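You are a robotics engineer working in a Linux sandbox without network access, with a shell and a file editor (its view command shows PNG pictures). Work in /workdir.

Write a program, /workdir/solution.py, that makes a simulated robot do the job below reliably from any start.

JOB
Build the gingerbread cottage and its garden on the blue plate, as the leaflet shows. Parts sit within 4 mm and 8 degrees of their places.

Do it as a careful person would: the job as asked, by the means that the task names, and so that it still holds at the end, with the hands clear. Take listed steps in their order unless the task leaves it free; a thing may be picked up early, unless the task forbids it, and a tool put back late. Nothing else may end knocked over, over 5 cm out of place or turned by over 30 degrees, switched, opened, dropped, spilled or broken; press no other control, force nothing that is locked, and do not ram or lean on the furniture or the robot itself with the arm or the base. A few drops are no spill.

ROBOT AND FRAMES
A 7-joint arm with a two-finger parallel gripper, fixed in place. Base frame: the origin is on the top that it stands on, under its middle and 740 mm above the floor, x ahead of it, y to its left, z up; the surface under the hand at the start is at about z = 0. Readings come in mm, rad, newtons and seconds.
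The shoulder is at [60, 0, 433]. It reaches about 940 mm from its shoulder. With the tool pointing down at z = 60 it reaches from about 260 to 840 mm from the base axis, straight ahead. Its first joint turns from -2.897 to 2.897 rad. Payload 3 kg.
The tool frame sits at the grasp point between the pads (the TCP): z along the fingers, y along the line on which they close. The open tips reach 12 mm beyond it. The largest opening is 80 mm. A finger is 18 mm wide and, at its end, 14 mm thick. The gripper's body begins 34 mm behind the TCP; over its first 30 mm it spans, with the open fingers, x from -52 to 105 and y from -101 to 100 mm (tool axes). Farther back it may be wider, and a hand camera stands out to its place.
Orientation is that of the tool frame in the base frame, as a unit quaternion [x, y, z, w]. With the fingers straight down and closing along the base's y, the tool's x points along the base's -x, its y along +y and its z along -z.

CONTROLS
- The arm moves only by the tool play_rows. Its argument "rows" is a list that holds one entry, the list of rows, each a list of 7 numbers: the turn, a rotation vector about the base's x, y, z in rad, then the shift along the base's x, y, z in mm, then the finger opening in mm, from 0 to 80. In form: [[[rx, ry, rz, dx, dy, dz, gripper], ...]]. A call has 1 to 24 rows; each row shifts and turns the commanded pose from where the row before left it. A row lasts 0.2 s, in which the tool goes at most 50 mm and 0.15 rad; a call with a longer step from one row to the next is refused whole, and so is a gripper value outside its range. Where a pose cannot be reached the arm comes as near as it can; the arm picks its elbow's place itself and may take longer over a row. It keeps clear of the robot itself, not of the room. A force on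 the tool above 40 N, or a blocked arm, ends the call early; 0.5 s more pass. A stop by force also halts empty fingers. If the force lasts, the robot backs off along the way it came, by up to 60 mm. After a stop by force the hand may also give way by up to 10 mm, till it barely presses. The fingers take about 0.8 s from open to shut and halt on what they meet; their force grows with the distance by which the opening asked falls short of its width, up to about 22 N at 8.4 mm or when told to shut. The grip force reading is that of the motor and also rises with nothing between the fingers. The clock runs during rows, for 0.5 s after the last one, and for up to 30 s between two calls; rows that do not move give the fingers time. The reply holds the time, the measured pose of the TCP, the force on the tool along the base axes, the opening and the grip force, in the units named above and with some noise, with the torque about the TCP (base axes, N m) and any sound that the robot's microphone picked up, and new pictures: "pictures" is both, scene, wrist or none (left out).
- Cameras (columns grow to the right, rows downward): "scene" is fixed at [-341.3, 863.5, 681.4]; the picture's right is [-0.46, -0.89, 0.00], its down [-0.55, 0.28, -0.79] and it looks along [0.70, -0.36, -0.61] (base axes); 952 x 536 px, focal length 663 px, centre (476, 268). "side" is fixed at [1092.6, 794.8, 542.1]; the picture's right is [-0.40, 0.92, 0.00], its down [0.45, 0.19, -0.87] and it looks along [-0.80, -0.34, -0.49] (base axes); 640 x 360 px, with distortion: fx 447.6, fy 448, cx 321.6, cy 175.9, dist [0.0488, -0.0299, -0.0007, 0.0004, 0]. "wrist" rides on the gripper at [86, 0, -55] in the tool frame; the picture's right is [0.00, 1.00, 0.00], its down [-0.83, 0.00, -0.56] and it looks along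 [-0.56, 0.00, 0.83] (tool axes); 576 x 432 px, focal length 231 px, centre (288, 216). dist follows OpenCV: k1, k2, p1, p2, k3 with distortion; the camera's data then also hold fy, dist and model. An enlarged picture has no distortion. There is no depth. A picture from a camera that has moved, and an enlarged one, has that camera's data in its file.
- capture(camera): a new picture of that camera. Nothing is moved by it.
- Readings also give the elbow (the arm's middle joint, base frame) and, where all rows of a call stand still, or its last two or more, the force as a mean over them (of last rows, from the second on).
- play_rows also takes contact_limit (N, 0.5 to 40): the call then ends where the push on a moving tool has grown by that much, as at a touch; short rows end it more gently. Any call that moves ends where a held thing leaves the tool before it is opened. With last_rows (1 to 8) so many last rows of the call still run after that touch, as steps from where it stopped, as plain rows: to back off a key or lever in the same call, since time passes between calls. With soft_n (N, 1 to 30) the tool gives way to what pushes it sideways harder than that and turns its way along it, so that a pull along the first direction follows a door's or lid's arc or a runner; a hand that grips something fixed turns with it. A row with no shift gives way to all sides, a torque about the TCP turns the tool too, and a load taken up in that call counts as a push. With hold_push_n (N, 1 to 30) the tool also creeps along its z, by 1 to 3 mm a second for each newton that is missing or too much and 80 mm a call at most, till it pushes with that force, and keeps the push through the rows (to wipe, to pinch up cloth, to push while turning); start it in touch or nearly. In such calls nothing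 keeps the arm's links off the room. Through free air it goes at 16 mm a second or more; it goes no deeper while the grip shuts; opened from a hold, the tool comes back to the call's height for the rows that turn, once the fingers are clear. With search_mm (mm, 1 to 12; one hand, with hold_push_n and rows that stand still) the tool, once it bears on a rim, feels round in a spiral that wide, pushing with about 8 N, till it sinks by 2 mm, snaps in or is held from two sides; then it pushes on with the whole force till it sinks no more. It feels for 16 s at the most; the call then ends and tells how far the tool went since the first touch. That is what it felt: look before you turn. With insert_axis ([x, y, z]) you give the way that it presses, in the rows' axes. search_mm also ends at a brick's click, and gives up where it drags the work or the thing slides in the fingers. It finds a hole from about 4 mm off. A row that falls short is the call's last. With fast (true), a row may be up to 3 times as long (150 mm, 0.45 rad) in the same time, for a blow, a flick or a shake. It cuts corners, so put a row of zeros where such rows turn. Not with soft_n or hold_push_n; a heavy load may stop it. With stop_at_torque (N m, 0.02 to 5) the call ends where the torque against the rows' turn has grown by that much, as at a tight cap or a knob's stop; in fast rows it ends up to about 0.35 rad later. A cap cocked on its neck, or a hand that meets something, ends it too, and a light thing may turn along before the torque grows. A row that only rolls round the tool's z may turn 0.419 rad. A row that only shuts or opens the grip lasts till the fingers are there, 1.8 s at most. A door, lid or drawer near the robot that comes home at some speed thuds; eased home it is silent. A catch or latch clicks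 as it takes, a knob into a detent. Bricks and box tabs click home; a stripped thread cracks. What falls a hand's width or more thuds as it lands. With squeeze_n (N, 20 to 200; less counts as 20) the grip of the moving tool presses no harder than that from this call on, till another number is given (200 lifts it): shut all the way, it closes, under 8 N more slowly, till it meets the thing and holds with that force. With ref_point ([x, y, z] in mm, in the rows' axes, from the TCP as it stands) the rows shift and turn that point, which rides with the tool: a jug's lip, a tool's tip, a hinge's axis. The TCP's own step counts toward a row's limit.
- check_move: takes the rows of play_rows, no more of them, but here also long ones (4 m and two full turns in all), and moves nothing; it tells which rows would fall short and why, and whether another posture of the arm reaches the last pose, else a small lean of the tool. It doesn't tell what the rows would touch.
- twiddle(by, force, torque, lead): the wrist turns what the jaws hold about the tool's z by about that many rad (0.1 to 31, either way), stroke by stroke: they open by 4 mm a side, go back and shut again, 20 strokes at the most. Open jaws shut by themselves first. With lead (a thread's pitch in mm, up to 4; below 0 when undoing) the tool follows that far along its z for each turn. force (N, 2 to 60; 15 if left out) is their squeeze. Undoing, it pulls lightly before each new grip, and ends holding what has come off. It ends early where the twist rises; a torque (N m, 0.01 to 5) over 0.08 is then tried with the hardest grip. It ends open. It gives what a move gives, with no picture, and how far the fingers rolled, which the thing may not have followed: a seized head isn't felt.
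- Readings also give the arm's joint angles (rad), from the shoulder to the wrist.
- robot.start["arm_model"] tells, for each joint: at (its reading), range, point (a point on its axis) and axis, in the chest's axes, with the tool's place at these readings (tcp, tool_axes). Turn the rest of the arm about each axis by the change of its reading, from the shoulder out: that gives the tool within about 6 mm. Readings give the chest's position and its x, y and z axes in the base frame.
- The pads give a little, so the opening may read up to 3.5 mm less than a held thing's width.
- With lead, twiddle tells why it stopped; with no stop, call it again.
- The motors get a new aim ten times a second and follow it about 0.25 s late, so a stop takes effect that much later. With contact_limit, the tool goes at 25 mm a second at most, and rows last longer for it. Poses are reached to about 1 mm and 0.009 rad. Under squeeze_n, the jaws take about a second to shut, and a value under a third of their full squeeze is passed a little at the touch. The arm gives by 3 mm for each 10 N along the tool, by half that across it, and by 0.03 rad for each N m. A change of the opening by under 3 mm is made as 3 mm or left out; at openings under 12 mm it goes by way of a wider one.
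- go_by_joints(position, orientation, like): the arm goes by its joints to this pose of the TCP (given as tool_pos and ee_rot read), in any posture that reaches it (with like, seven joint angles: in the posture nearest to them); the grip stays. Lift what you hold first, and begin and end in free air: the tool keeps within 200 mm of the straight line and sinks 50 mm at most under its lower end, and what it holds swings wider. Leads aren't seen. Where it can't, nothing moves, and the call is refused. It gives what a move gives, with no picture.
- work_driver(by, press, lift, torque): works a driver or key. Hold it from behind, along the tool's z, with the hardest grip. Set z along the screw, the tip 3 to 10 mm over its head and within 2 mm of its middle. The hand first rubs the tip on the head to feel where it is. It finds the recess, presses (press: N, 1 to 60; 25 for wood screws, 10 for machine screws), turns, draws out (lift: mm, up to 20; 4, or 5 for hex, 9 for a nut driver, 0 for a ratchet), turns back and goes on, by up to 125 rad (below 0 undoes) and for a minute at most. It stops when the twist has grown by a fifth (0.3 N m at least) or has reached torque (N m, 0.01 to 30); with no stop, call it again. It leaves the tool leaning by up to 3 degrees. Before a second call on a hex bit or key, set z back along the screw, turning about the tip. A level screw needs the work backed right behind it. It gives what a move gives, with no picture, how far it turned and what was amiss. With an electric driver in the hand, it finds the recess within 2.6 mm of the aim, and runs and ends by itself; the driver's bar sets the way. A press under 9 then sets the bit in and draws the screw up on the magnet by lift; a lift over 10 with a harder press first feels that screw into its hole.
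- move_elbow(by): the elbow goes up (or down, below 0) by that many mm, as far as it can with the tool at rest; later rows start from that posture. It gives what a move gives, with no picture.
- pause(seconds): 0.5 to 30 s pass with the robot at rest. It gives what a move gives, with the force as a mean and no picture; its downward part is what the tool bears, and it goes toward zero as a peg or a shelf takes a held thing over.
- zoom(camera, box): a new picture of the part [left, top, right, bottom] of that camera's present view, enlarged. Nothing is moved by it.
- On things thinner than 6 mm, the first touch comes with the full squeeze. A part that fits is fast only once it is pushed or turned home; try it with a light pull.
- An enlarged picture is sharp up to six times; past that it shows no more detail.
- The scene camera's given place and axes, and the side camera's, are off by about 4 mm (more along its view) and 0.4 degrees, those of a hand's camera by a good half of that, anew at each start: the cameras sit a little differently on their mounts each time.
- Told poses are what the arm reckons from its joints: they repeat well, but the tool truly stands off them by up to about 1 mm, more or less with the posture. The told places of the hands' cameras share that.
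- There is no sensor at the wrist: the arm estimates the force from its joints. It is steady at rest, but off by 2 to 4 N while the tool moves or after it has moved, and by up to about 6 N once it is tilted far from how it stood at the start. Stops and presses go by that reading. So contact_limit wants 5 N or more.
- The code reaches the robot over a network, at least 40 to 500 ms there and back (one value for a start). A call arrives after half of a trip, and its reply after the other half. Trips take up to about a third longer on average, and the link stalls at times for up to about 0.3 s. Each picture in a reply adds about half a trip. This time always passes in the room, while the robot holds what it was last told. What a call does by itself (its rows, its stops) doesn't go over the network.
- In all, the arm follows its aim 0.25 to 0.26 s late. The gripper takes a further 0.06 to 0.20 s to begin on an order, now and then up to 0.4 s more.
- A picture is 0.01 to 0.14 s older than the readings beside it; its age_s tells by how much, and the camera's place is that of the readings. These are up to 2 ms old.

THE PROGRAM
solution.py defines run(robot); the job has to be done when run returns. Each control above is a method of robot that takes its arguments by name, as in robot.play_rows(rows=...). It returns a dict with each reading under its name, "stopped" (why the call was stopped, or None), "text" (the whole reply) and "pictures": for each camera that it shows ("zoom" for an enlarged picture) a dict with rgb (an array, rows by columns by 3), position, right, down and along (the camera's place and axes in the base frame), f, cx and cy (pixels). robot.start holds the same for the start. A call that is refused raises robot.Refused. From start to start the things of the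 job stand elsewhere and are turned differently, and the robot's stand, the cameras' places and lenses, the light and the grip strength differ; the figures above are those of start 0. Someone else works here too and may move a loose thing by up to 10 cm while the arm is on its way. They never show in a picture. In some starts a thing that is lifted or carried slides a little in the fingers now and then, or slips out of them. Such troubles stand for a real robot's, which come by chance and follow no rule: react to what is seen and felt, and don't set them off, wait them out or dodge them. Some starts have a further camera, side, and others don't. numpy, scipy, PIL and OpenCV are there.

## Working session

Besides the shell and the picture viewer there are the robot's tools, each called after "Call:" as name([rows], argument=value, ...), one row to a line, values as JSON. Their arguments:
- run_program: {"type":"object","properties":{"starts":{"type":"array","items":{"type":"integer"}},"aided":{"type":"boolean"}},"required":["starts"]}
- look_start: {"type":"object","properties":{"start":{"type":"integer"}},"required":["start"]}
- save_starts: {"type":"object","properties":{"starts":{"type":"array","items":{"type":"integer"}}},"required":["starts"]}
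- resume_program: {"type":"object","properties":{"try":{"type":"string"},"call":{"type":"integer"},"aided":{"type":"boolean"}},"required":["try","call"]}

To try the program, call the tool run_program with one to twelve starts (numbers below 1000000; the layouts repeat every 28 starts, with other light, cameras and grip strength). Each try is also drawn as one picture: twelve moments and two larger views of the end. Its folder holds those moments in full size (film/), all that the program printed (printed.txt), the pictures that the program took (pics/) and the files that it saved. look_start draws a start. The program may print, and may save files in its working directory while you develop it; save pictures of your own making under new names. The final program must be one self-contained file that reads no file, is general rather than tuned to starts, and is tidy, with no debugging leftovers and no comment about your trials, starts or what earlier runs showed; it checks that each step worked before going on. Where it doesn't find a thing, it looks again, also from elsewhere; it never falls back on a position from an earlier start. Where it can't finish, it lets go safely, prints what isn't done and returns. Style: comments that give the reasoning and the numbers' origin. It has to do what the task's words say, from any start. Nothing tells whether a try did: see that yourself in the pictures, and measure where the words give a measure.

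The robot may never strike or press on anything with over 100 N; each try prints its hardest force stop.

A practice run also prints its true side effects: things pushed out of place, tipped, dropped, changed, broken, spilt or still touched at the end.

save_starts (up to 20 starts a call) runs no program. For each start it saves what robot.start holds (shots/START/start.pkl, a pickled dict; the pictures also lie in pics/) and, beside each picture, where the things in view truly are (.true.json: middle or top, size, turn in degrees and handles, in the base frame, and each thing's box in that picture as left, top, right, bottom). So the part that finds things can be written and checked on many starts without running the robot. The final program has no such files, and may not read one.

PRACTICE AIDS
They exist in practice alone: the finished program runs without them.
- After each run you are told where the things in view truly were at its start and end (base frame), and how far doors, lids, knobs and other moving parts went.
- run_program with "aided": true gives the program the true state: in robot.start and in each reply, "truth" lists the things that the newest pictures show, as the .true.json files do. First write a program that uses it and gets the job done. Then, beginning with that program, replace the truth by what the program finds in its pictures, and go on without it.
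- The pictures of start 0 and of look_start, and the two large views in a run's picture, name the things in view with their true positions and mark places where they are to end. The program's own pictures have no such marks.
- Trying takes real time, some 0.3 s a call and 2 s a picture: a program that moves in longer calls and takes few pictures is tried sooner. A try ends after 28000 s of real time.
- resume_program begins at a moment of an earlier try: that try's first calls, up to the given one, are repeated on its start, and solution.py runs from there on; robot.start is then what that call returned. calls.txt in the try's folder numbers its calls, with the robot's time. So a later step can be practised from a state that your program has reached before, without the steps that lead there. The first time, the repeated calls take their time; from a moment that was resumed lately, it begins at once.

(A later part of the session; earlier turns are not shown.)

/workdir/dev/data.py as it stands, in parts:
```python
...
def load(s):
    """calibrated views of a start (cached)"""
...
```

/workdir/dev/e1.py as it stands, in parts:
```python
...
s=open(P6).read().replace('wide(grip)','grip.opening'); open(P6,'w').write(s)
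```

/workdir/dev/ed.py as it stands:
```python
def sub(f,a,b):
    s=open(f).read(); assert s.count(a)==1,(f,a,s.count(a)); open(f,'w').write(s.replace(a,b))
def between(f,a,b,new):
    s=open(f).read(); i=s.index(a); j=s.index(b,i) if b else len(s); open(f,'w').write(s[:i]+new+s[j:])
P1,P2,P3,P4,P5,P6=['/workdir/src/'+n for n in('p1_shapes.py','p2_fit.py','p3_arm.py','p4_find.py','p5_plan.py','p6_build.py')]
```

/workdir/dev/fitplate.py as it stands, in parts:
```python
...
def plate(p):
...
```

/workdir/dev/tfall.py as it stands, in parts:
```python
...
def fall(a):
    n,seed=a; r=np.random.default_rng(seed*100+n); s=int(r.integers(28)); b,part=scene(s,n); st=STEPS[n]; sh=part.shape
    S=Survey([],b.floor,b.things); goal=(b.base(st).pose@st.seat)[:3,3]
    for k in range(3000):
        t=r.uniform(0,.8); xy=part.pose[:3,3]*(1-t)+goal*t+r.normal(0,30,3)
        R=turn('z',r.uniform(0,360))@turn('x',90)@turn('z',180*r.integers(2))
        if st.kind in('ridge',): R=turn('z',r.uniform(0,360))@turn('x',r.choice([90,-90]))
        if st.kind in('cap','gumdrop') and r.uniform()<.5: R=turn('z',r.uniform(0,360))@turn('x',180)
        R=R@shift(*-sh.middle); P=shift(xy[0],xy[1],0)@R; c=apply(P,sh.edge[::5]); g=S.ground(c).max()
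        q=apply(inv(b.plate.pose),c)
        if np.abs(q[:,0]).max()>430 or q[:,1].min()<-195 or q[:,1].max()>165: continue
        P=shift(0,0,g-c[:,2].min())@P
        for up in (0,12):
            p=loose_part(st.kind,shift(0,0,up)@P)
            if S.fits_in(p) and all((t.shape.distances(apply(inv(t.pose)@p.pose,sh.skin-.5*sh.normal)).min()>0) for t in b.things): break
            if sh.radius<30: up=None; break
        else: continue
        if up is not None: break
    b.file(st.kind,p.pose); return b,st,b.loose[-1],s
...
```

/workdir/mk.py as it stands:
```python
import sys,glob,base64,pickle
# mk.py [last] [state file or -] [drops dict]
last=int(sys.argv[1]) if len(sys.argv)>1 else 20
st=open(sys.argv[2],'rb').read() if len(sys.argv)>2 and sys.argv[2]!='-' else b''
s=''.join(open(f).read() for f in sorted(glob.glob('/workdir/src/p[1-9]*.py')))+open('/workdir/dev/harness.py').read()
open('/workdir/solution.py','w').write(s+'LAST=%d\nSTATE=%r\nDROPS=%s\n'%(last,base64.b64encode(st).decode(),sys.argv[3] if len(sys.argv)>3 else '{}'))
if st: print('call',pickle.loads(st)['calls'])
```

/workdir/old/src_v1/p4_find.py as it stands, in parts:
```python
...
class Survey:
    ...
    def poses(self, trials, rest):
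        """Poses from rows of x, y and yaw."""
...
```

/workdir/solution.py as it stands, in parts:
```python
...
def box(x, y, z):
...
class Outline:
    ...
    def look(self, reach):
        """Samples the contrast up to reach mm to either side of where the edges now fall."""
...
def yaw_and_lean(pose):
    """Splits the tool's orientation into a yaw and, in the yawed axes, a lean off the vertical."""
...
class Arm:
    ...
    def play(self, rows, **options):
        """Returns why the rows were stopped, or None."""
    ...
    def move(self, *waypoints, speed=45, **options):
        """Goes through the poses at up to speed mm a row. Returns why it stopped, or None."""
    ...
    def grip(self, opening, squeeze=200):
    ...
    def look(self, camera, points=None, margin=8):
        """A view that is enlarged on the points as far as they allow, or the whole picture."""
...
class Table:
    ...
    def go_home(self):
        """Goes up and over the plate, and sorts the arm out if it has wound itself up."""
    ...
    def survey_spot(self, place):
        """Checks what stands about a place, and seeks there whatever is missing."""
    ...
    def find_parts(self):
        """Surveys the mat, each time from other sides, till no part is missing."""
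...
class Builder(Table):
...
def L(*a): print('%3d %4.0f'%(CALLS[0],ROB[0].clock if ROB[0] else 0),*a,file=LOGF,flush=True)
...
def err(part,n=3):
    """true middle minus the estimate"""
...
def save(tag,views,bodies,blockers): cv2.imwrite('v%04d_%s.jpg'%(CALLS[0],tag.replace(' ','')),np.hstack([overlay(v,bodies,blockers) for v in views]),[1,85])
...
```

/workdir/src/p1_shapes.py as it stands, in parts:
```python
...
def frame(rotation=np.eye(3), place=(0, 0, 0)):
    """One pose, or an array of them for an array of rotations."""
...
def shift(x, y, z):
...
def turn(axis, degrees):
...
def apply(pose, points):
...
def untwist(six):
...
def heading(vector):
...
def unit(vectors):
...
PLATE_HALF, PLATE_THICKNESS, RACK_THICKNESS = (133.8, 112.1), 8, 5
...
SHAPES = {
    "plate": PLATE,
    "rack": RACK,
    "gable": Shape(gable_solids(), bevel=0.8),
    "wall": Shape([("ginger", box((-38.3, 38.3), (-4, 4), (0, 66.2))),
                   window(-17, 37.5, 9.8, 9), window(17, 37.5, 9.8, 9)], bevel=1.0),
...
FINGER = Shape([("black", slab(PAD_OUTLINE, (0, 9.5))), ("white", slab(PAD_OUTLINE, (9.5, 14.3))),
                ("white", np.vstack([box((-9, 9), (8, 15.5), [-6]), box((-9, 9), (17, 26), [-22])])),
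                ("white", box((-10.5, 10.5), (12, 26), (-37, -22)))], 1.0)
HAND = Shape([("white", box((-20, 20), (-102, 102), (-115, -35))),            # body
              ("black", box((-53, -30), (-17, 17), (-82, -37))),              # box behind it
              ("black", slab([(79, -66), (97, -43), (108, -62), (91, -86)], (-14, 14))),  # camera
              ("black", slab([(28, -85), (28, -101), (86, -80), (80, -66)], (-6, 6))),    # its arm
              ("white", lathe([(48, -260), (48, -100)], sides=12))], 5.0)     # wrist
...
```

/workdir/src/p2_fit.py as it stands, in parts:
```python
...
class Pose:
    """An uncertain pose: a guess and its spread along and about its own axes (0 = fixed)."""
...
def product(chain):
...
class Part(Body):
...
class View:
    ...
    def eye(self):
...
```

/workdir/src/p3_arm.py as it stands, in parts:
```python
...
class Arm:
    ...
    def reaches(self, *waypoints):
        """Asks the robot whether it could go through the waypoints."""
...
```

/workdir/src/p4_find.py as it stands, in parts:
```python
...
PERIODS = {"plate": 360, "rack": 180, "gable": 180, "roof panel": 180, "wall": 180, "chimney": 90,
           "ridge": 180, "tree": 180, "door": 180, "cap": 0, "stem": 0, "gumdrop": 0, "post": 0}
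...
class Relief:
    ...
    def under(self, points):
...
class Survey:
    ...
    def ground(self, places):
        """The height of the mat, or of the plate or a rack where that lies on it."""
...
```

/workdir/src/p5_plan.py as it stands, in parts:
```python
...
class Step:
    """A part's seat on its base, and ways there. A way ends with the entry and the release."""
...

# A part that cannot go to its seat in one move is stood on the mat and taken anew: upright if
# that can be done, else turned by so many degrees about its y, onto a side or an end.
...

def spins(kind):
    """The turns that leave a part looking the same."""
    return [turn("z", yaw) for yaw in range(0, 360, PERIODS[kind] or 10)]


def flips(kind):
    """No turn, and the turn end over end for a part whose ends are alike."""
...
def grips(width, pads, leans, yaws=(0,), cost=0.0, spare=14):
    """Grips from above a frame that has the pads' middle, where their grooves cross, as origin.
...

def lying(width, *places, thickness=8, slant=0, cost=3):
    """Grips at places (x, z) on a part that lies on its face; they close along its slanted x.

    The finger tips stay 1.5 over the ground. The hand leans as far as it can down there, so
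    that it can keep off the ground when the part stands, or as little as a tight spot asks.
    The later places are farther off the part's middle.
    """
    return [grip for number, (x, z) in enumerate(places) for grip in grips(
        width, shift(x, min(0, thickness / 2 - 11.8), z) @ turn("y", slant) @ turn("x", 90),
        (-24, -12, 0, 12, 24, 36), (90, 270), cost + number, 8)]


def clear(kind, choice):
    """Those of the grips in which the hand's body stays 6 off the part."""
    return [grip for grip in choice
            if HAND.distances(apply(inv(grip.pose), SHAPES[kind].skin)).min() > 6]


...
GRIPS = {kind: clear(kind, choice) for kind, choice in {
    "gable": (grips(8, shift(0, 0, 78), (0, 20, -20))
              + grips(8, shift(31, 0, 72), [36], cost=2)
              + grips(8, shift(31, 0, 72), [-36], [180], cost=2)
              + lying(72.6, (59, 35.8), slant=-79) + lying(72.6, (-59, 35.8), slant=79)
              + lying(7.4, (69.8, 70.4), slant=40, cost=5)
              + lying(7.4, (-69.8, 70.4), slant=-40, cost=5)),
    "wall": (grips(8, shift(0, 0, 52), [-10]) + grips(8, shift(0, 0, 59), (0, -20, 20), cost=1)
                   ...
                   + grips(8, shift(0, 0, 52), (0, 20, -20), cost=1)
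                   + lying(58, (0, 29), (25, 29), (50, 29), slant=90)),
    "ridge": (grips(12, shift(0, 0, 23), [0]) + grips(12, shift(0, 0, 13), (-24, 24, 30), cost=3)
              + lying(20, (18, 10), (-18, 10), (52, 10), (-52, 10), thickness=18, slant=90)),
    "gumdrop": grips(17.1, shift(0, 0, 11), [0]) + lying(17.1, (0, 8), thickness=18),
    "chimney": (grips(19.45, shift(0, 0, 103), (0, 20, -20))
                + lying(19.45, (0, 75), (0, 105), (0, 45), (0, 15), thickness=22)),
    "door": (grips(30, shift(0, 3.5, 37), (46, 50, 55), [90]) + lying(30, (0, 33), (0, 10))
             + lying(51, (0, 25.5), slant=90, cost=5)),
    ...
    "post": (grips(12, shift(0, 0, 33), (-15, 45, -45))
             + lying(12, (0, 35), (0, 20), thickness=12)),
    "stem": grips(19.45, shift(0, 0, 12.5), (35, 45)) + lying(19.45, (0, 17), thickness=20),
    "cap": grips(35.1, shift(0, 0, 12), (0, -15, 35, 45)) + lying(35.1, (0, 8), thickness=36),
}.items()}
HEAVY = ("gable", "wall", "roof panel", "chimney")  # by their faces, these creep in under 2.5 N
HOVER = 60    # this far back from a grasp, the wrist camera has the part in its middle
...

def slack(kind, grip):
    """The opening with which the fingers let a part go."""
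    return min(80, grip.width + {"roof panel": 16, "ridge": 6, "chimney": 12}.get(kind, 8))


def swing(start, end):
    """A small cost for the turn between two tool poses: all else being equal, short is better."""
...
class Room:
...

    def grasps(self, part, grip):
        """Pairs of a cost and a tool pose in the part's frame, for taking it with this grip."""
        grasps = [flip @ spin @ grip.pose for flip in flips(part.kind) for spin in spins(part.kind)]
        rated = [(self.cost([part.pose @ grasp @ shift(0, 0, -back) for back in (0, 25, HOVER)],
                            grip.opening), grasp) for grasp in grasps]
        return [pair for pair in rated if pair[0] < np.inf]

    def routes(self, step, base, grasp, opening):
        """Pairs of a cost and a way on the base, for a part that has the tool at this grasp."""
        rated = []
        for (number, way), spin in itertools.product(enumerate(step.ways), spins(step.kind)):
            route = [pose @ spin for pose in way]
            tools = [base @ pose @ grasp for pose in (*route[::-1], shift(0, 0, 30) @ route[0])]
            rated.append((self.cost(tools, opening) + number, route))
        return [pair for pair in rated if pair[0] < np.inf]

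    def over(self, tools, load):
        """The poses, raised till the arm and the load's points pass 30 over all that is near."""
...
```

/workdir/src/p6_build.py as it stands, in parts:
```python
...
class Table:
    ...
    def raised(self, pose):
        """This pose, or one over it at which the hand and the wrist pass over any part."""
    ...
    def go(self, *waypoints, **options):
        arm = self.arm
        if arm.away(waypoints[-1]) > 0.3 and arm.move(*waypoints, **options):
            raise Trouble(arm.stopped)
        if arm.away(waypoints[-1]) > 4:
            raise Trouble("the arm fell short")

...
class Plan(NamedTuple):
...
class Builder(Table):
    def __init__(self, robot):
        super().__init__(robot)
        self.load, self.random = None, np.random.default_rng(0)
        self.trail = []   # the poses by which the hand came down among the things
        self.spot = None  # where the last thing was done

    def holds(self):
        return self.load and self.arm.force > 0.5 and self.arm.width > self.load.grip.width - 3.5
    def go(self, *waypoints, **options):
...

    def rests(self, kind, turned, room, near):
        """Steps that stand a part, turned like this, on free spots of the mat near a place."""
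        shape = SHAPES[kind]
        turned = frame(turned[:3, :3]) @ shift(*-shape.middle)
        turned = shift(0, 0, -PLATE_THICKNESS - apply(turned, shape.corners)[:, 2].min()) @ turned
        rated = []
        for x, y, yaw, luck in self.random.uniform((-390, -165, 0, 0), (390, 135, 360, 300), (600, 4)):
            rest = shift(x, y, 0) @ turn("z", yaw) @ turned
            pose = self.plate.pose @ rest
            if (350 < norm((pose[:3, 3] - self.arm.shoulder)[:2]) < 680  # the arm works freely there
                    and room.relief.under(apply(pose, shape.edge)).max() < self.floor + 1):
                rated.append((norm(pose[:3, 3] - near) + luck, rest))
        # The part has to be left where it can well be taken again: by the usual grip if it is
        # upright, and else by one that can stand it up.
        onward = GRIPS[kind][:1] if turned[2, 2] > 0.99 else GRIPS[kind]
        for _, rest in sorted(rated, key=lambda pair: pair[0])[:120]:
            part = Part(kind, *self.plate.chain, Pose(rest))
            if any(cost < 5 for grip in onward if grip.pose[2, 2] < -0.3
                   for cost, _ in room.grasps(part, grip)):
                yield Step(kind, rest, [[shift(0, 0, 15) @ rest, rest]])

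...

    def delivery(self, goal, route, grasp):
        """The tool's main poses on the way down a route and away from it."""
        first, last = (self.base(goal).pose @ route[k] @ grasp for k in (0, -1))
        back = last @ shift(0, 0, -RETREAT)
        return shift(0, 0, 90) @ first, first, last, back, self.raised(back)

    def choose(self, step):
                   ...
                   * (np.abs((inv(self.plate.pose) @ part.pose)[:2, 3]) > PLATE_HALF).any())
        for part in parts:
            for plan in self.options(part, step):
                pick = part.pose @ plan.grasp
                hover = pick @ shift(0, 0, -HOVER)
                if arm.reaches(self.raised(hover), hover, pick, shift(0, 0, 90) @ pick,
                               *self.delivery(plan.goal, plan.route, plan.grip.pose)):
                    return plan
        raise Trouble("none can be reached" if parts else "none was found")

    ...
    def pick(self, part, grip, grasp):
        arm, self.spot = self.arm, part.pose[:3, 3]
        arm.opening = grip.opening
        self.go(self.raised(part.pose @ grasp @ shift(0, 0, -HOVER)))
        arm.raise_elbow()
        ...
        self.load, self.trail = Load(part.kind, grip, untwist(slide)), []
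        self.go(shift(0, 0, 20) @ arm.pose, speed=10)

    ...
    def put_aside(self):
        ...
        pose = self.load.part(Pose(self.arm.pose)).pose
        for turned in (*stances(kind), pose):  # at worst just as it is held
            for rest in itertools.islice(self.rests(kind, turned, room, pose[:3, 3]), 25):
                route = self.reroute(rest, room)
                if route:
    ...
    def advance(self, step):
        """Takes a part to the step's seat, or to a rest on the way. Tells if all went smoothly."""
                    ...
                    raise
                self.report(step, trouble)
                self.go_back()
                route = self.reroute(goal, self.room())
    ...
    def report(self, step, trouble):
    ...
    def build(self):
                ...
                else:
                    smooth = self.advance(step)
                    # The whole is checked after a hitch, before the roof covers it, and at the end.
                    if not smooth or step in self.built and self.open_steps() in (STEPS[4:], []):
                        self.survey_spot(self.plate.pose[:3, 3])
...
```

View /workdir/dev/a.jpg

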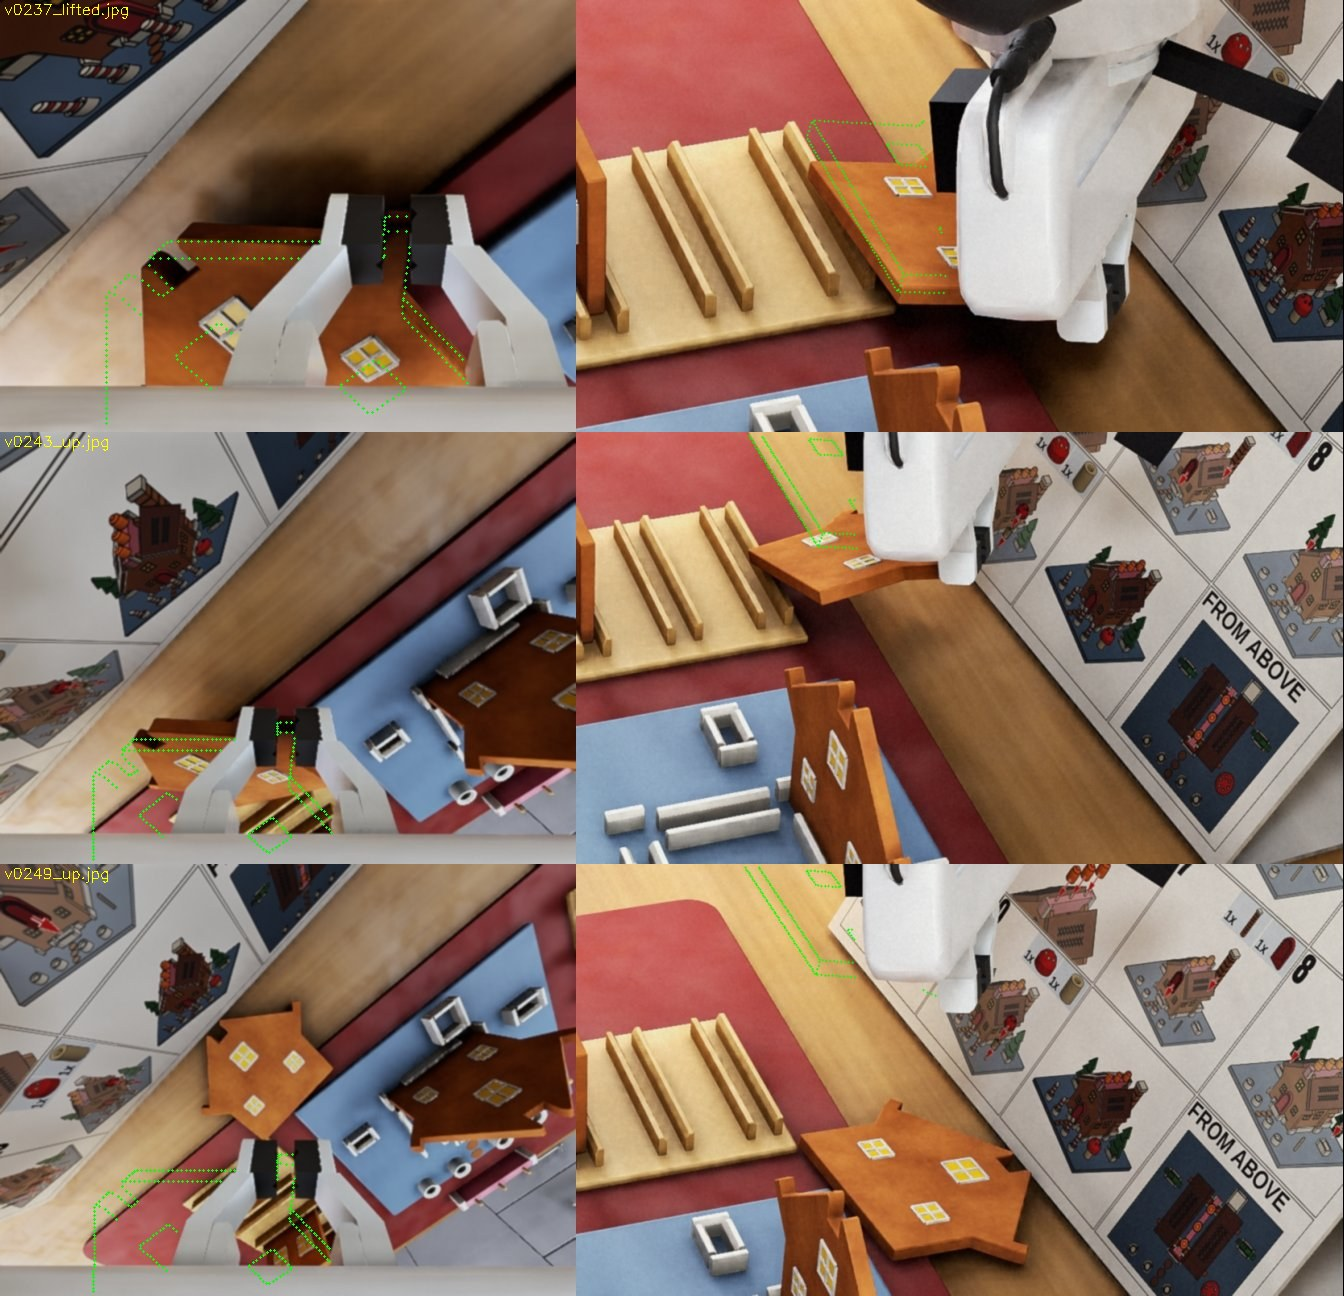

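```bash
cd /workdir; cat dev/exp_frag.py | head -40; cat >> solution.py <<'E'
Arm.pinch=lambda s,w,l: s.grip(0,squeeze=20)
E
```

```text
def exp(b):
    arm=b.arm
    def G(o,n=2,**k):
        arm.opening=o; arm.play([[0]*6+[o]]*n,**k); r=ROB[0].last; return 'crash' in r['text'],r['width'],r['grasp_force']
    for kind in('gumdrop','stem','chimney','door','tree','roof panel','wall','post','cap','ridge'):
        part=min([p for p in b.loose if p.kind==kind],key=lambda p:norm(p.pose[:2,3]-arm.shoulder[:2])); g=GRIPS[kind]
        c=choose_grasps(arm,part,[shift(0,0,100)@part.pose],[t for t in b.things if t is not part],b.floor)
        if not c: L(kind,'none'); continue
        grasp=c[0][0]; arm.opening=g.width+14; hover=part.pose@grasp@shift(0,0,-HOVER)
        try:
            b.go(b.raised(arm.pose),b.raised(hover),hover); b.measure_loose(part)
            b.go(part.pose@grasp@shift(0,0,-25),speed=15); b.measure_loose(part); b.go(part.pose@grasp,speed=5,contact_limit=10)
            if b.measure_loose(part)<0.4: L(kind,'gone'); b.go(hover); continue
            out=[]
            for d in(1,2,3,4,6,40):
                r=G(max(0,g.width-d)); out.append((d,)+r[1:]); G(g.width+8)
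                if r[0]: out.append('CRASH'); break
            L('K',kind,yaw_and_lean(grasp)[1],out)
            b.go(hover)
        except Trouble as e: L(kind,e)
Builder.do=lambda b,s:exp(b)
LAST=1
```

Call:
resume_program(try="041_start25", call=149, aided=true)

```text
start 25: the program ran to its end; ended at 272 s after 41 calls; force stops 0; side effects: ginger gable1 broken; ginger gable1 is still touched; picture: runs/046_start25/film.png
truly, at the start (base frame, mm): cottage plate middle [574.0, 78.0, 28.0], turned 135.0 degrees; gingerbread gable middle [707.0, -121.0, 67.0], turned 135.0 degrees; gingerbread gable middle [672.0, -156.0, 67.0], turned 135.0 degrees; gingerbread wall middle [778.0, -50.0, 46.0], turned 135.0 degrees; gingerbread wall middle [743.0, -85.0, 46.0], turned 135.0 degrees; gingerbread roof panel middle [376.0, 213.0, 42.0], turned 135.0 degrees; gingerbread roof panel middle [341.0, 178.0, 42.0], turned 135.0 degrees; wafer ridge middle [688.0, 191.0, 23.0], turned -135.0 degrees; orange gumdrop middle [550.0, 294.0, 17.0], turned 135.0 degrees; orange gumdrop middle [511.0, 333.0, 17.0], turned 135.0 degrees; orange gumdrop middle [473.0, 372.0, 17.0], turned 135.0 degrees; biscuit door middle [447.0, 283.0, 39.0], turned 135.0 degrees; biscuit tree middle [436.0, 224.0, 53.0], turned 135.0 degrees; biscuit tree middle [388.0, 272.0, 53.0], turned 135.0 degrees; fudge chimney middle [260.0, 274.0, 71.0], turned 135.0 degrees; peppermint post middle [909.0, -68.0, 28.0], turned 135.0 degrees
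truly, at the end (base frame, mm): cottage plate middle [574.0, 78.0, 28.0], turned 135.0 degrees; gingerbread gable middle [533.0, 36.0, 70.0], turned 135.0 degrees; gingerbread gable middle [603.0, -166.0, 187.0], turned 134.0 degrees; gingerbread wall middle [778.0, -50.0, 46.0], turned 135.0 degrees; gingerbread wall middle [743.0, -85.0, 46.0], turned 135.0 degrees; gingerbread roof panel middle [376.0, 213.0, 42.0], turned 135.0 degrees; gingerbread roof panel middle [341.0, 178.0, 42.0], turned 135.0 degrees; wafer ridge middle [688.0, 191.0, 23.0], turned -135.0 degrees; orange gumdrop middle [550.0, 294.0, 17.0], turned 135.0 degrees; orange gumdrop middle [511.0, 333.0, 17.0], turned 135.0 degrees; orange gumdrop middle [473.0, 372.0, 17.0], turned 135.0 degrees; biscuit door middle [447.0, 283.0, 39.0], turned 135.0 degrees; biscuit tree middle [436.0, 224.0, 53.0], turned 135.0 degrees; biscuit tree middle [388.0, 272.0, 53.0], turned 135.0 degrees; fudge chimney middle [260.0, 274.0, 71.0], turned 135.0 degrees; peppermint post middle [909.0, -68.0, 28.0], turned 135.0 degrees
built 1
```

```bash
cd /workdir; cat > dev/e1.py <<'E'
from ed import *
between(P5,'# A part that cannot go to its seat in one move','def spins(kind)','\n')
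between(P5,'def lying(width','def clear(kind','''def lying(width, *places, thickness=8, slant=0, cost=3):
    """Grips at places (x, z) on a part that lies on its face; they close along its slanted x.

    The finger tips stay 1.5 over the ground. The hand leans as far as it can down there, so
    that it can keep off the ground when the part stands, or as little as a tight spot asks.
    The later places are farther off the part's middle.
    """
    choice = []
    for (number, (x, z)), lean in itertools.product(enumerate(places), range(-24, 37, 12)):
        tip = apply(turn("y", lean), FINGER.solids[0] - (0, 0, 3))[:, 2].max()
        pads = shift(x, min(0, thickness / 2 - tip - 1.5), z) @ turn("y", slant) @ turn("x", 90)
        choice += grips(width, pads, [lean], (90, 270), cost + number, 8)
    return choice


''')
sub(P5,'''              + lying(7.4, (69.8, 70.4), slant=40, cost=5)
              + lying(7.4, (-69.8, 70.4), slant=-40, cost=5)),''','''              + lying(8, (69.8, 70.4), slant=40, cost=5)
              + lying(8, (-69.8, 70.4), slant=-40, cost=5)),''')
sub(P5,'''def slack(kind, grip):''','''def rested(kind, turned):
    """The pose of a part that rests, so turned, on the ground over the origin."""
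    turned = frame(turned[:3, :3]) @ shift(*-SHAPES[kind].middle)
    return shift(0, 0, -apply(turned, SHAPES[kind].corners)[:, 2].min()) @ turned


def can_set(kind, turned, grip):
    """Whether the hand has room to set a part on the ground, so turned."""
    tools = [rested(kind, turned) @ spin @ grip.pose for spin in spins(kind)]
    return any(tool[2, 2] < -0.35 and apply(tool, HAND.corners)[:, 2].min() > 2 for tool in tools)


@functools.lru_cache(maxsize=None)
def stances(kind):
    """How a part is put on the mat if it cannot go to its seat in one move, best first.

    That is upright, on a side or an end, or lying. With each come the grips that lead on.
    """
    sides = {"gable": [73.3], "wall": [90], "ridge": [90]}.get(kind, [])
    turns = [np.eye(4), *(turn("y", tilt) for tilt in sides), turn("x", 90)]
    onward = [[grip for grip in GRIPS[kind] if any(can_set(kind, t, grip) for t in turns[:level])]
              for level in range(1, len(turns))]
    return list(zip(turns, [GRIPS[kind][:1]] + onward))


def lifting(part, tool):
    """The tool's way up with a part.

    A pinch cannot hold a heavy part out level by its end. So that is first turned up about its
    far edge, till it nearly hangs.
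    """
    out = unit(np.cross(tool[:3, 1], (0, 0, 1)))
    lever = apply(part.pose, part.shape.middle) - tool[:3, 3]
    way = [tool]
    if part.kind in HEAVY and abs(lever @ out) > 35:
        out *= np.sign(lever @ out)
        corners = apply(part.pose, part.shape.corners)
        edge = corners[np.argmax(corners @ (out - (0, 0, 0.2)))]
        angle = np.degrees(np.arctan2(lever @ out, -lever[2])) - 10
        way = [shift(*edge) @ untwist(np.r_[0, 0, 0, np.cross((0, 0, 1), out) * angle * k / 5])
               @ shift(*-edge) @ tool for k in range(1, 6)]
    return way[:-1] + [shift(0, 0, 20) @ way[-1]]


def slack(kind, grip):''')
between(P5,'    def grasps(self, part, grip)','    def routes(','''    def grasps(self, part, grip):
        """Pairs of a cost and a tool pose in the part's frame, for taking it with this grip."""
        rated = []
        for flip, spin in itertools.product(flips(part.kind), spins(part.kind)):
            tool = part.pose @ flip @ spin @ grip.pose
            if tool[2, 2] < -0.25:
                cost = self.cost([tool @ shift(0, 0, -back) for back in (0, 25, HOVER)], grip.opening)
                if cost < np.inf and len(way := lifting(part, tool)) > 1:
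                    cost += self.cost(way[::-1], grip.width) / 2
                rated += [(cost, flip @ spin @ grip.pose)] * bool(cost < np.inf)
        return rated

''')
between(P6,'    def rests(self','    def delivery(','''    def rests(self, kind, turned, onward, room, near):
        """Steps that put a part, so turned, on free spots near a place, for an onward grip."""
        rated, turned = [], rested(kind, turned)
        spots = self.random.uniform((-390, -165, 0, 0), (390, 135, 360, 300), (600, 4))
        for x, y, yaw, luck in spots:
            rest = shift(x, y, -PLATE_THICKNESS) @ turn("z", yaw) @ turned
            pose = self.plate.pose @ rest
            if (350 < norm((pose[:3, 3] - self.arm.shoulder)[:2]) < 680  # the arm works freely there
                    and room.relief.under(apply(pose, SHAPES[kind].edge)).max() < self.floor + 1):
                rated.append((norm(pose[:3, 3] - near) + luck, rest))
        for _, rest in sorted(rated, key=lambda pair: pair[0])[:120]:
            part = Part(kind, *self.plate.chain, Pose(rest))
            if any(cost < 8 for grip in onward for cost, _ in room.grasps(part, grip)):
                yield Step(kind, rest, [[shift(0, 0, 15) @ rest, rest]])

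    def plans(self, part, goal, room, grasps):
        """The ways to take the part to the goal, best first. After setbacks chance has a say."""
        plans, base = [], self.base(goal).pose
        for grip, picks in grasps:
            routes = room.routes(goal, base, grip.pose, slack(part.kind, grip))
            for (pick_cost, grasp), (route_cost, route) in itertools.product(picks, routes):
                cost = (grip.cost + pick_cost + route_cost + self.random.random() * self.setbacks
                        + swing(part.pose @ grasp, base @ route[0] @ grip.pose))
                plans.append(Plan(cost, part, grip, grasp, goal, route))
        return sorted(plans, key=lambda plan: plan.cost)

    def options(self, part, step):
        """Plans that take the part to its seat, or else to a rest that brings it nearer."""
        room = self.room(without=part)
        grasps = [(grip, picks) for grip in GRIPS[part.kind] if (picks := room.grasps(part, grip))]
        plans = self.plans(part, step, room, grasps)
        yield from plans[:4] + plans[4::len(plans) // 10 + 1]
        for turned, onward in stances(part.kind):
            fit = [(grip, picks) for grip, picks in grasps if can_set(part.kind, turned, grip)]
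            rests = self.rests(part.kind, turned, onward, room, part.pose[:3, 3]) if fit else []
            plans = (plan for rest in rests for plan in self.plans(part, rest, room, fit)[:2])
            yield from sorted(itertools.islice(plans, 20), key=lambda plan: plan.cost)

''')
sub(P6,'''        self.spot = None  # where the last thing was done
''','''        self.spot = None  # where the last thing was done
        self.setbacks = 0  # since the last move that went through
''')
sub(P6,'''        for part in parts:
            for plan in self.options(part, step):
                pick = part.pose @ plan.grasp
                hover = pick @ shift(0, 0, -HOVER)
                if arm.reaches(self.raised(hover), hover, pick, shift(0, 0, 90) @ pick,
''','''        for part in parts:
            self.spot = apply(part.pose, part.shape.middle)
            for plan in self.options(part, step):
                pick = part.pose @ plan.grasp
                hover, way = pick @ shift(0, 0, -HOVER), lifting(part, pick)
                if arm.reaches(self.raised(hover), hover, pick, *way, shift(0, 0, 70) @ way[-1],
''')
sub(P6,'''        arm, self.spot = self.arm, part.pose[:3, 3]
        arm.opening''','''        arm = self.arm
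        arm.opening''')
sub(P6,"self.go(shift(0, 0, 20) @ arm.pose, speed=10)","self.go(*lifting(part, arm.pose), speed=10)")
sub(P6,'''        for turned in (*stances(kind), pose):  # at worst just as it is held
            for rest in itertools.islice(self.rests(kind, turned, room, pose[:3, 3]), 25):
''','''        for turned, onward in (*stances(kind), (pose, GRIPS[kind])):  # at worst as it is held
            for rest in itertools.islice(self.rests(kind, turned, onward, room, pose[:3, 3]), 25):
''')
sub(P6,'''                    smooth = self.advance(step)
''','''                    smooth = self.advance(step)
                    self.setbacks = 0
''')
sub(P6,'''                self.report(step, trouble)
                troubled = True''','''                self.report(step, trouble)
                troubled, self.setbacks = True, self.setbacks + 1''')
E
cd dev; export OMP_NUM_THREADS=1; python3 e1.py; cat > t.py <<'E'
from logs import *
for k in GRIPS: print(k,len(GRIPS[k]),[[i for i,g in enumerate(GRIPS[k]) if any(g is x for x in o)] for t,o in stances(k)])
E
python3 t.py
```

```text
gable 45 [[0], [0, 1, 2, 3, 4, 34, 44], [0, 1, 2, 3, 4, 5, 13, 14, 15, 23, 24, 34, 44]]
wall 40 [[0], [0, 1, 2, 3, 4, 5], [0, 1, 2, 3, 4, 5, 6, 7, 19, 28, 29, 39]]
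roof panel 39 [[0], [0, 1, 2, 3, 4, 5]]
ridge 45 [[0], [0, 1, 2], [0, 1, 2, 3, 4, 11, 13, 14, 15, 23, 24, 25, 32, 34, 35, 43, 44]]
gumdrop 13 [[0], [0]]
chimney 40 [[0], [0, 1, 2, 4, 11, 12, 19, 20, 22]]
door 39 [[0], [0, 1, 2]]
tree 50 [[0], [0, 1, 2, 4, 16, 25]]
post 27 [[0], [0, 1, 4]]
stem 14 [[0], [0, 1]]
cap 16 [[0], [0, 1, 2, 3]]
```

```bash
cd /workdir; cat > dev/e1.py <<'E'
from ed import *
sub(P5,"enumerate(places), range(-24, 37, 12)):","enumerate(places), (-28, -22, -11, 0, 12, 24, 36)):")
between(P5,'def rested(kind, turned)','def lifting(','''def releases(kind, turned):
    """Poses in which a part is let go to rest, so turned, on the ground over the origin.

    A round part also falls upright from two thirds of the angle at which it tips over.
    """
    corners = SHAPES[kind].corners
    rest = frame(turned[:3, :3]) @ shift(*-SHAPES[kind].middle)
    rest = shift(0, 0, -apply(rest, corners)[:, 2].min()) @ rest
    if PERIODS[kind] or turned[2, 2] < 0.999:
        return [rest]
    radius, _, height = corners.max(0)
    tilt = heading((height, 2 * radius)) * 2 / 3
    return [rest, shift(radius, 0, 0) @ turn("y", tilt) @ shift(-radius, 0, 0)]


def can_set(kind, turned, grip):
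    """Whether the hand has room to set a part on the ground, so turned."""
    tools = (pose @ spin @ grip.pose for pose in releases(kind, turned) for spin in spins(kind))
    return any(tool[2, 2] < -0.35 and apply(tool, HAND.corners)[:, 2].min() > 1 for tool in tools)


@functools.lru_cache(maxsize=None)
def stances(kind):
    """How a part is put on the mat if it cannot go to its seat in one move, best first.

    That is upright, on a side or an end, or lying. With each come the grips that lead on to a
    better one. A roof panel goes from lying straight to its seat.
    """
    sides = {"gable": [73.3], "wall": [90], "ridge": [90]}.get(kind, [])
    found = [(np.eye(4), GRIPS[kind][:1])]
    for turned in [turn("y", tilt) for tilt in sides] + [turn("x", 90)]:
        found.append((turned, [grip for grip in GRIPS[kind] if kind == "roof panel"
                               or any(can_set(kind, better, grip) for better, _ in found)]))
    return found


''')
between(P6,'        rated, turned = [], rested(kind, turned)','    def plans(','''        rated, poses = [], releases(kind, turned)
        spots = self.random.uniform((-390, -165, 0, 0), (390, 135, 360, 300), (600, 4))
        for x, y, yaw, luck in spots:
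            spot = shift(x, y, -PLATE_THICKNESS) @ turn("z", yaw)
            pose = self.plate.pose @ spot @ poses[0]
            if (350 < norm((pose[:3, 3] - self.arm.shoulder)[:2]) < 680  # the arm works freely there
                    and room.relief.under(apply(pose, SHAPES[kind].edge)).max() < self.floor + 1):
                rated.append((norm(pose[:3, 3] - near) + luck, spot))
        for _, spot in sorted(rated, key=lambda pair: pair[0])[:120]:
            part = Part(kind, *self.plate.chain, Pose(spot @ poses[0]))
            if any(cost < 12 for grip in onward for cost, _ in room.grasps(part, grip)):
                yield Step(kind, spot @ poses[0],
                           [[shift(0, 0, z) @ spot @ pose for z in (15, 0)] for pose in poses])

''')
E
cd dev; export OMP_NUM_THREADS=1; python3 e1.py; python3 t.py; time python3 tfall.py 16 1 3 5 6 8 10
```

```text
gable 50 [[0], [0, 1, 2, 3, 4, 27, 38, 39, 49], [0, 1, 2, 3, 4, 5, 14, 15, 16, 25, 26, 27, 38, 39, 49]]
wall 46 [[0], [0, 1, 2, 3, 4, 5], [0, 1, 2, 3, 4, 5, 6, 7, 8, 9, 21, 23, 32, 33, 35, 45]]
roof panel 44 [[0], [0, 1, 2, 3, 4, 5, 6, 7, 8, 9, 10, 11, 12, 13, 14, 15, 16, 17, 18, 19, 20, 21, 22, 23, 24, 25, 26, 27, 28, 29, 30, 31, 32, 33, 34, 35, 36, 37, 38, 39, 40, 41, 42, 43]]
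ridge 51 [[0], [0, 1, 2], [0, 1, 2, 3, 4, 5, 6, 13, 15, 16, 17, 18, 19, 27, 28, 29, 30, 37, 39, 40, 41, 49, 50]]
gumdrop 15 [[0], [0, 2, 4, 13]]
chimney 46 [[0], [0, 1, 2, 4, 6, 13, 14, 15, 22, 23, 25, 27]]
door 45 [[0], [0, 1, 2, 4]]
tree 58 [[0], [0, 1, 2, 4, 6, 18, 20, 29]]
post 31 [[0], [0, 1, 2, 4, 6, 8, 15, 18]]
stem 16 [[0], [0, 1, 3, 5, 7, 14]]
cap 18 [[0], [0, 1, 2, 3, 5, 7, 9, 11, 14, 16]]
1 gable {'ok1': 7, 'NONE': 3, 'ok2': 6} 1s [(8, [-149, 53, 17], 0), (12, [-190, 53, 17], 0), (8, [-138, 32, 17], 0)]
3 wall {'ok3': 13, 'ok4': 1, 'ok2': 2} 2s []
5 roof panel {'ok1': 14, 'ok1!': 1, 'NONE': 1} 1s [(6, [136, 28, 16], 0)]
6 ridge {'ok3!': 3, 'ok3': 12, 'NONE': 1} 1s [(22, [8, -51, 21], 0)]
8 gumdrop {'NONE': 11, 'ok1': 3, 'ok2': 2} 3s [(20, [88, -6, 9], -1), (0, [70, -71, 9], 0), (14, [154, -60, 1], -1), (10, [147, -25, 1], -1), (11, [36, -71, 9], 0)]
10 chimney {'ok1': 8, 'ok3': 1, 'NONE': 2, 'ok2': 5} 2s [(10, [103, 137, 4], 0), (19, [226, 121, 9], 0)]
real	0m37.205s
user	1m9.443s
sys	0m0.295s
```

```bash
cd /workdir/dev; export OMP_NUM_THREADS=1; sed -i "s/if st.kind in('cap','gumdrop') and r.uniform()<.5/if st.kind in('cap','gumdrop') and r.uniform()<0/" tfall.py; python3 - <<'E'
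from ed import *
sub(P5,'''slant=79)
              + lying(8, (69.8, 70.4), slant=40, cost=5)
              + lying(8, (-69.8, 70.4), slant=-40, cost=5)),''','slant=79)),')
E
time python3 tfall.py 24 0 1 8 11 12 13 15 17 18 19
```

```text
0 gable {'ok2': 23, 'ok3': 1} 1s []
1 gable {'ok2': 11, 'NONE': 8, 'ok3': 5} 1s [(8, [-149, 53, 17], 0), (12, [-190, 53, 17], 0), (25, [-114, 20, 17], 0), (8, [-138, 32, 17], 0), (6, [-191, 50, 17], 0)]
8 gumdrop {'NONE': 12, 'ok1': 6, 'ok2': 6} 4s [(20, [88, -6, 9], 0), (0, [71, -61, 9], 0), (10, [147, -25, 1], 0), (11, [36, -71, 9], 0), (9, [267, -86, 1], 0)]
11 door {'ok3': 13, 'ok2': 6, 'NONE': 5} 3s [(3, [99, -5, 4], 0), (20, [166, -35, 1], 0), (27, [92, 2, 4], 0), (4, [54, -53, 4], 0), (24, [120, 9, 4], 0)]
12 tree {'ok3': 10, 'NONE': 2, 'ok2': 12} 4s [(5, [150, 26, 4], 0), (22, [134, 36, 16], 0)]
13 tree {'ok2': 18, 'ok3': 5, 'NONE': 1} 4s [(13, [168, 28, 1], 0)]
15 post {'ok1': 19, 'ok2': 5} 9s []
17 post {'ok2': 2, 'ok1': 20, 'NONE': 2} 8s [(3, [-352, -151, -2], 0), (18, [-40, -57, 6], 0)]
18 stem {'ok2': 5, 'ok1': 19} 5s []
19 cap {'ok1': 14, 'ok2': 6, 'ok3': 2, 'NONE': 1, 'ok1!': 1} 9s [(10, [18, -7, 18], 0)]
real	3m15.792s
user	6m11.096s
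sys	0m0.473s
```

```bash
cd /workdir/dev; export OMP_NUM_THREADS=1; cat > e1.py <<'E'
from ed import *
sub(P5,'slant=79)),','''slant=79)
              + lying(8, (69.8, 70.4), slant=40, cost=6)
              + lying(8, (-69.8, 70.4), slant=-40, cost=6)),''')
sub(P5,"(0, 29), (25, 29), (50, 29)","(0, 29), (30, 29)")
sub(P5,"(0, 75), (0, 105), (0, 45), (0, 15)","(0, 70), (0, 90), (0, 40), (0, 110)")
sub(P5,"lying(30, (0, 33), (0, 10))","lying(30, (0, 37), (0, 10))")
sub(P5,'''    "gumdrop": grips(17.1, shift(0, 0, 11), [0]) + lying(17.1, (0, 8), thickness=18),
''','''    "gumdrop": (grips(17.1, shift(0, 0, 11), [0]) + lying(17.1, (0, 8), thickness=18)
                + lying(18, (0, 9), thickness=18, slant=90, cost=5)),
''')
sub(P5,'''             + lying(12, (0, 35), (0, 20), thickness=12)),
    "stem": grips(19.45, shift(0, 0, 12.5), (35, 45)) + lying(19.45, (0, 17), thickness=20),
''','''             + lying(12, (0, 35), (0, 20), thickness=12)
             + lying(40, (0, 20), thickness=12, slant=90, cost=5)),
    "stem": (grips(19.45, shift(0, 0, 12.5), (35, 45)) + lying(19.45, (0, 15), thickness=20)
             + lying(21.6, (0, 11), thickness=20, slant=90, cost=5)),
''')
between(P5,'def lifting(','def slack(','''def overhang(kind, pose, tool):
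    """The level way from the tool to a heavy part's middle if a pinch cannot hold that, or None."""
    lever = (apply(pose, SHAPES[kind].middle) - tool[:3, 3]) * (1, 1, 0)
    return lever if kind in HEAVY and norm(lever) > 38 else None


def lifting(part, tool):
    """The tool's way up. A part that overhangs is first turned up about its far edge."""
    way, lever = [tool], overhang(part.kind, part.pose, tool)
    if lever is not None:
        corners = apply(part.pose, part.shape.corners)
        edge = corners[np.argmax(corners @ (unit(lever) - (0, 0, 0.2)))]
        depth = tool[2, 3] - apply(part.pose, part.shape.middle)[2]
        rise = np.cross((0, 0, 1), unit(lever)) * (heading((depth, norm(lever))) - 5)
        way = [shift(*edge) @ untwist(np.r_[0, 0, 0, rise * k / 5]) @ shift(*-edge) @ tool
               for k in range(1, 6)]
    return way[:-1] + [shift(0, 0, 20) @ way[-1]]


''')
sub(P5,'''            rated.append((self.cost(tools, opening) + number, route))
''','''            if overhang(step.kind, base @ route[-1], tools[0]) is None:
                rated.append((self.cost(tools, opening) + number, route))
''')
E
python3 e1.py; time python3 tfall.py 24 1 5 8 10 11
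```

```text
1 gable {'ok2': 10, 'NONE': 10, 'ok4': 1, 'ok3': 1, 'ok2!': 2} 3s [(8, [-149, 53, 17], 0), (6, [-142, 64, 17], 0), (12, [-190, 53, 17], 0), (25, [-114, 20, 17], 0), (8, [-138, 32, 17], 0)]
5 roof panel {'ok1': 20, 'NONE': 3, 'ok1!': 1} 1s [(15, [147, 22, 16], 0), (6, [136, 28, 16], 0), (16, [93, 51, 16], 0)]
8 gumdrop {'ok2': 15, 'ok1': 6, 'NONE': 3} 12s [(10, [147, -25, 1], 0), (19, [83, -5, 9], 0), (1, [118, -24, 9], 0)]
10 chimney {'ok1': 15, 'ok3': 1, 'NONE': 2, 'ok2': 6} 2s [(10, [103, 137, 4], 0), (19, [226, 121, 9], 0)]
11 door {'ok3': 14, 'ok2': 6, 'NONE': 4} 3s [(3, [99, -5, 4], 0), (27, [92, 2, 4], 0), (4, [54, -53, 4], 0), (24, [120, 9, 4], 0)]
real	1m46.826s
user	3m21.071s
sys	0m0.326s
```

```bash
cd /workdir; python3 mk.py 2 dev/state.pkl; python3 -c "import solution"; cd dev; cat > t.py <<'E'
from tfall import *
for k in range(24):
    b,st,p,s=fall((1,k)); room=b.room(p)
    if next(b.options(p,st),None): continue
    a=[];c=[]
    for i,g in enumerate(GRIPS['gable']):
        for sp in spins('gable'):
            tool=p.pose@sp@g.pose
            if tool[2,2]<-.25 and room.cost([tool@shift(0,0,-x) for x in(0,25,60)],g.opening)<np.inf:
                a.append(i); w=lifting(p,tool)
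                if room.cost(w[::-1],g.width)<np.inf: c.append(i)
    print(k,s,a,c)
E
python3 t.py
```

```text
call 149
2 8 [13, 19, 22, 24] []
3 6 [8, 18, 20, 21, 22, 23, 24, 25, 38] [18]
4 12 [19, 20, 21, 22, 24, 41, 43, 46, 48] []
5 25 [22, 24, 27, 29, 36, 38, 41, 46, 48] []
6 8 [28, 30, 35, 37] []
11 6 [16, 17, 18, 19, 20, 21, 22, 23, 24, 25, 40, 41, 42, 43, 44, 45, 46] []
12 25 [8, 9, 10, 11, 13, 28, 30, 31, 32, 33, 34, 35, 37] [31, 34]
14 23 [8, 10, 20, 22, 24, 40, 41, 43, 44, 46, 47, 48] [40, 47]
20 0 [8, 9, 10, 11, 13, 28, 29, 30, 31, 32, 33, 34, 35, 36, 37] [29, 31, 34, 36]
22 23 [8, 11, 13] []
```

Call:
resume_program(try="041_start25", call=149, aided=true)

```text
start 25: the program ran to its end; ended at 355 s after 94 calls; force stops 0; side effects: none; picture: runs/047_start25/film.png
truly, at the start (base frame, mm): cottage plate middle [574.0, 78.0, 28.0], turned 135.0 degrees; gingerbread gable middle [707.0, -121.0, 67.0], turned 135.0 degrees; gingerbread gable middle [672.0, -156.0, 67.0], turned 135.0 degrees; gingerbread wall middle [778.0, -50.0, 46.0], turned 135.0 degrees; gingerbread wall middle [743.0, -85.0, 46.0], turned 135.0 degrees; gingerbread roof panel middle [376.0, 213.0, 42.0], turned 135.0 degrees; gingerbread roof panel middle [341.0, 178.0, 42.0], turned 135.0 degrees; wafer ridge middle [688.0, 191.0, 23.0], turned -135.0 degrees; orange gumdrop middle [550.0, 294.0, 17.0], turned 135.0 degrees; orange gumdrop middle [511.0, 333.0, 17.0], turned 135.0 degrees; orange gumdrop middle [473.0, 372.0, 17.0], turned 135.0 degrees; biscuit door middle [447.0, 283.0, 39.0], turned 135.0 degrees; biscuit tree middle [436.0, 224.0, 53.0], turned 135.0 degrees; biscuit tree middle [388.0, 272.0, 53.0], turned 135.0 degrees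; fudge chimney middle [260.0, 274.0, 71.0], turned 135.0 degrees; peppermint post middle [909.0, -68.0, 28.0], turned 135.0 degrees
truly, at the end (base frame, mm): cottage plate middle [574.0, 78.0, 28.0], turned 135.0 degrees; gingerbread gable middle [533.0, 36.0, 70.0], turned 135.0 degrees; gingerbread gable middle [603.0, -166.0, 17.0], turned 134.0 degrees; gingerbread wall middle [778.0, -50.0, 46.0], turned 135.0 degrees; gingerbread wall middle [743.0, -85.0, 46.0], turned 135.0 degrees; gingerbread roof panel middle [376.0, 213.0, 42.0], turned 135.0 degrees; gingerbread roof panel middle [341.0, 178.0, 42.0], turned 135.0 degrees; wafer ridge middle [688.0, 191.0, 23.0], turned -135.0 degrees; orange gumdrop middle [550.0, 294.0, 17.0], turned 135.0 degrees; orange gumdrop middle [511.0, 333.0, 17.0], turned 135.0 degrees; orange gumdrop middle [473.0, 372.0, 17.0], turned 135.0 degrees; biscuit door middle [447.0, 283.0, 39.0], turned 135.0 degrees; biscuit tree middle [436.0, 224.0, 53.0], turned 135.0 degrees; biscuit tree middle [388.0, 272.0, 53.0], turned 135.0 degrees; fudge chimney middle [260.0, 274.0, 71.0], turned 135.0 degrees; peppermint post middle [909.0, -68.0, 28.0], turned 135.0 degrees
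T 1 none can be reached; T 1 none can be reached; T 1 none can be reached; T 1 none can be reached; T 1 none can be reached; T 1 none can be reached; T 1 none can be reached; FAILED the gable cannot be put in its place
built 1
```

```bash
cd /workdir; cat > dev/exp_hang.py <<'E'
def lifting(part,tool): return [tool]
def build(b):
    a=b.arm; spot=None
    for W,frac in VAR:
        part=[p for p in b.loose if p.kind=='gable']
        b.survey_spot(apply(part[0].pose,part[0].shape.middle) if part else spot); b.find_parts(); part=[p for p in b.loose if p.kind=='gable'][0]; L('VAR',W,frac,err(part),(inv(b.plate.pose)@part.pose)[:3,3])
        room=b.room(part); G=[]
        for t in (9.6,13,17,21):
            G+=[(g,-t/2) for g in (lying(72.6,(59,35.8),slant=-79,thickness=t)+lying(72.6,(-59,35.8),slant=79,thickness=t) if W>10 else lying(8,(69.3,70),slant=40,thickness=t)+lying(8,(-69.3,70),slant=-40,thickness=t))] if 0 else []
        for d in (0.8,3,6):
            base=(lying(72.6,(59,35.8),slant=-79)+lying(72.6,(-59,35.8),slant=79) if W>10 else lying(8,(69.8,70.4),slant=40)+lying(8,(-69.8,70.4),slant=-40))
            G+=[(g._replace(pose=shift(0,d,0)@g.pose),d) for g in clear('gable',base)]
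        def tips(tool,o): return apply(tool,box((-5,5),(-o/2-14,o/2+14),[12]))[:,2].min()-b.floor
        o=sorted([(c+g.cost-2*d,i,gr) for i,(g,d) in enumerate(G) for c,gr in room.grasps(part,g) if tips(part.pose@gr,g.opening)>0],key=lambda x:x[0])
        if not o: L('none'); continue
        g,d=G[o[0][1]]; L('depth',d,'lean',yaw_and_lean(part.pose@o[0][2])[1])
        b.go_home(); b.pick(part,g,o[0][2]); tool=a.pose; spot=apply(part.pose,part.shape.middle)
        lever=(spot-tool[:3,3])*(1,1,0); corners=apply(part.pose,part.shape.corners)
        out=unit(np.cross(tool[:3,1],(0,0,1))); out*=np.sign(out@lever)
        edge=corners[np.argmax(corners@(out-(0,0,.2)))]; ang=heading((tool[2,3]-spot[2],lever@out)); ax=np.cross((0,0,1),out); way=[]
        for k in range(1,7):
            p=shift(*edge)@untwist(np.r_[0,0,0,ax*ang*k/6])@shift(*-edge)@tool
            way.append(frame((untwist(np.r_[0,0,0,ax*ang*k/6*frac])@tool)[:3,:3],p[:3,3]))
        way+=[shift(0,0,25)@way[-1],shift(0,0,50)@way[-1]]; ok=True
        for p in way:
            try: b.go(p,speed=8)
            except Trouble as e: L('tr',str(e)[:50])
            L(' up',a.width,a.force)
            if a.force<.5: ok=False; break
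        c=apply(a.pose,box((-70,70),(-70,70),(-10,110))); V=[a.look('wrist'),a.look('scene',c,20)]; P=b.load.part(Pose(a.pose)); L(err(P,2)); save('up',V,[],[])
        if ok:
            a.robot.pause(seconds=10); a.play([[0.]*6+[a.opening]]*2); L(' held',a.width,a.force)
            for p in way[-2::-1]+[tool]: a.move(p,speed=10,contact_limit=10)
        a.grip(g.opening); b.load=None; b.trail=[]; a.move(shift(0,0,60)@a.pose)
    b.leave=lambda:0
Builder.build=build
Builder.pick=_pick
E
python3 mk.py 2 dev/state.pkl; cat dev/exp_hang.py >> solution.py; echo "VAR=[(72.6,0),(8,0),(72.6,.4),(8,.4)]" >> solution.py; python3 -c "import solution"
```

```text
call 149
```

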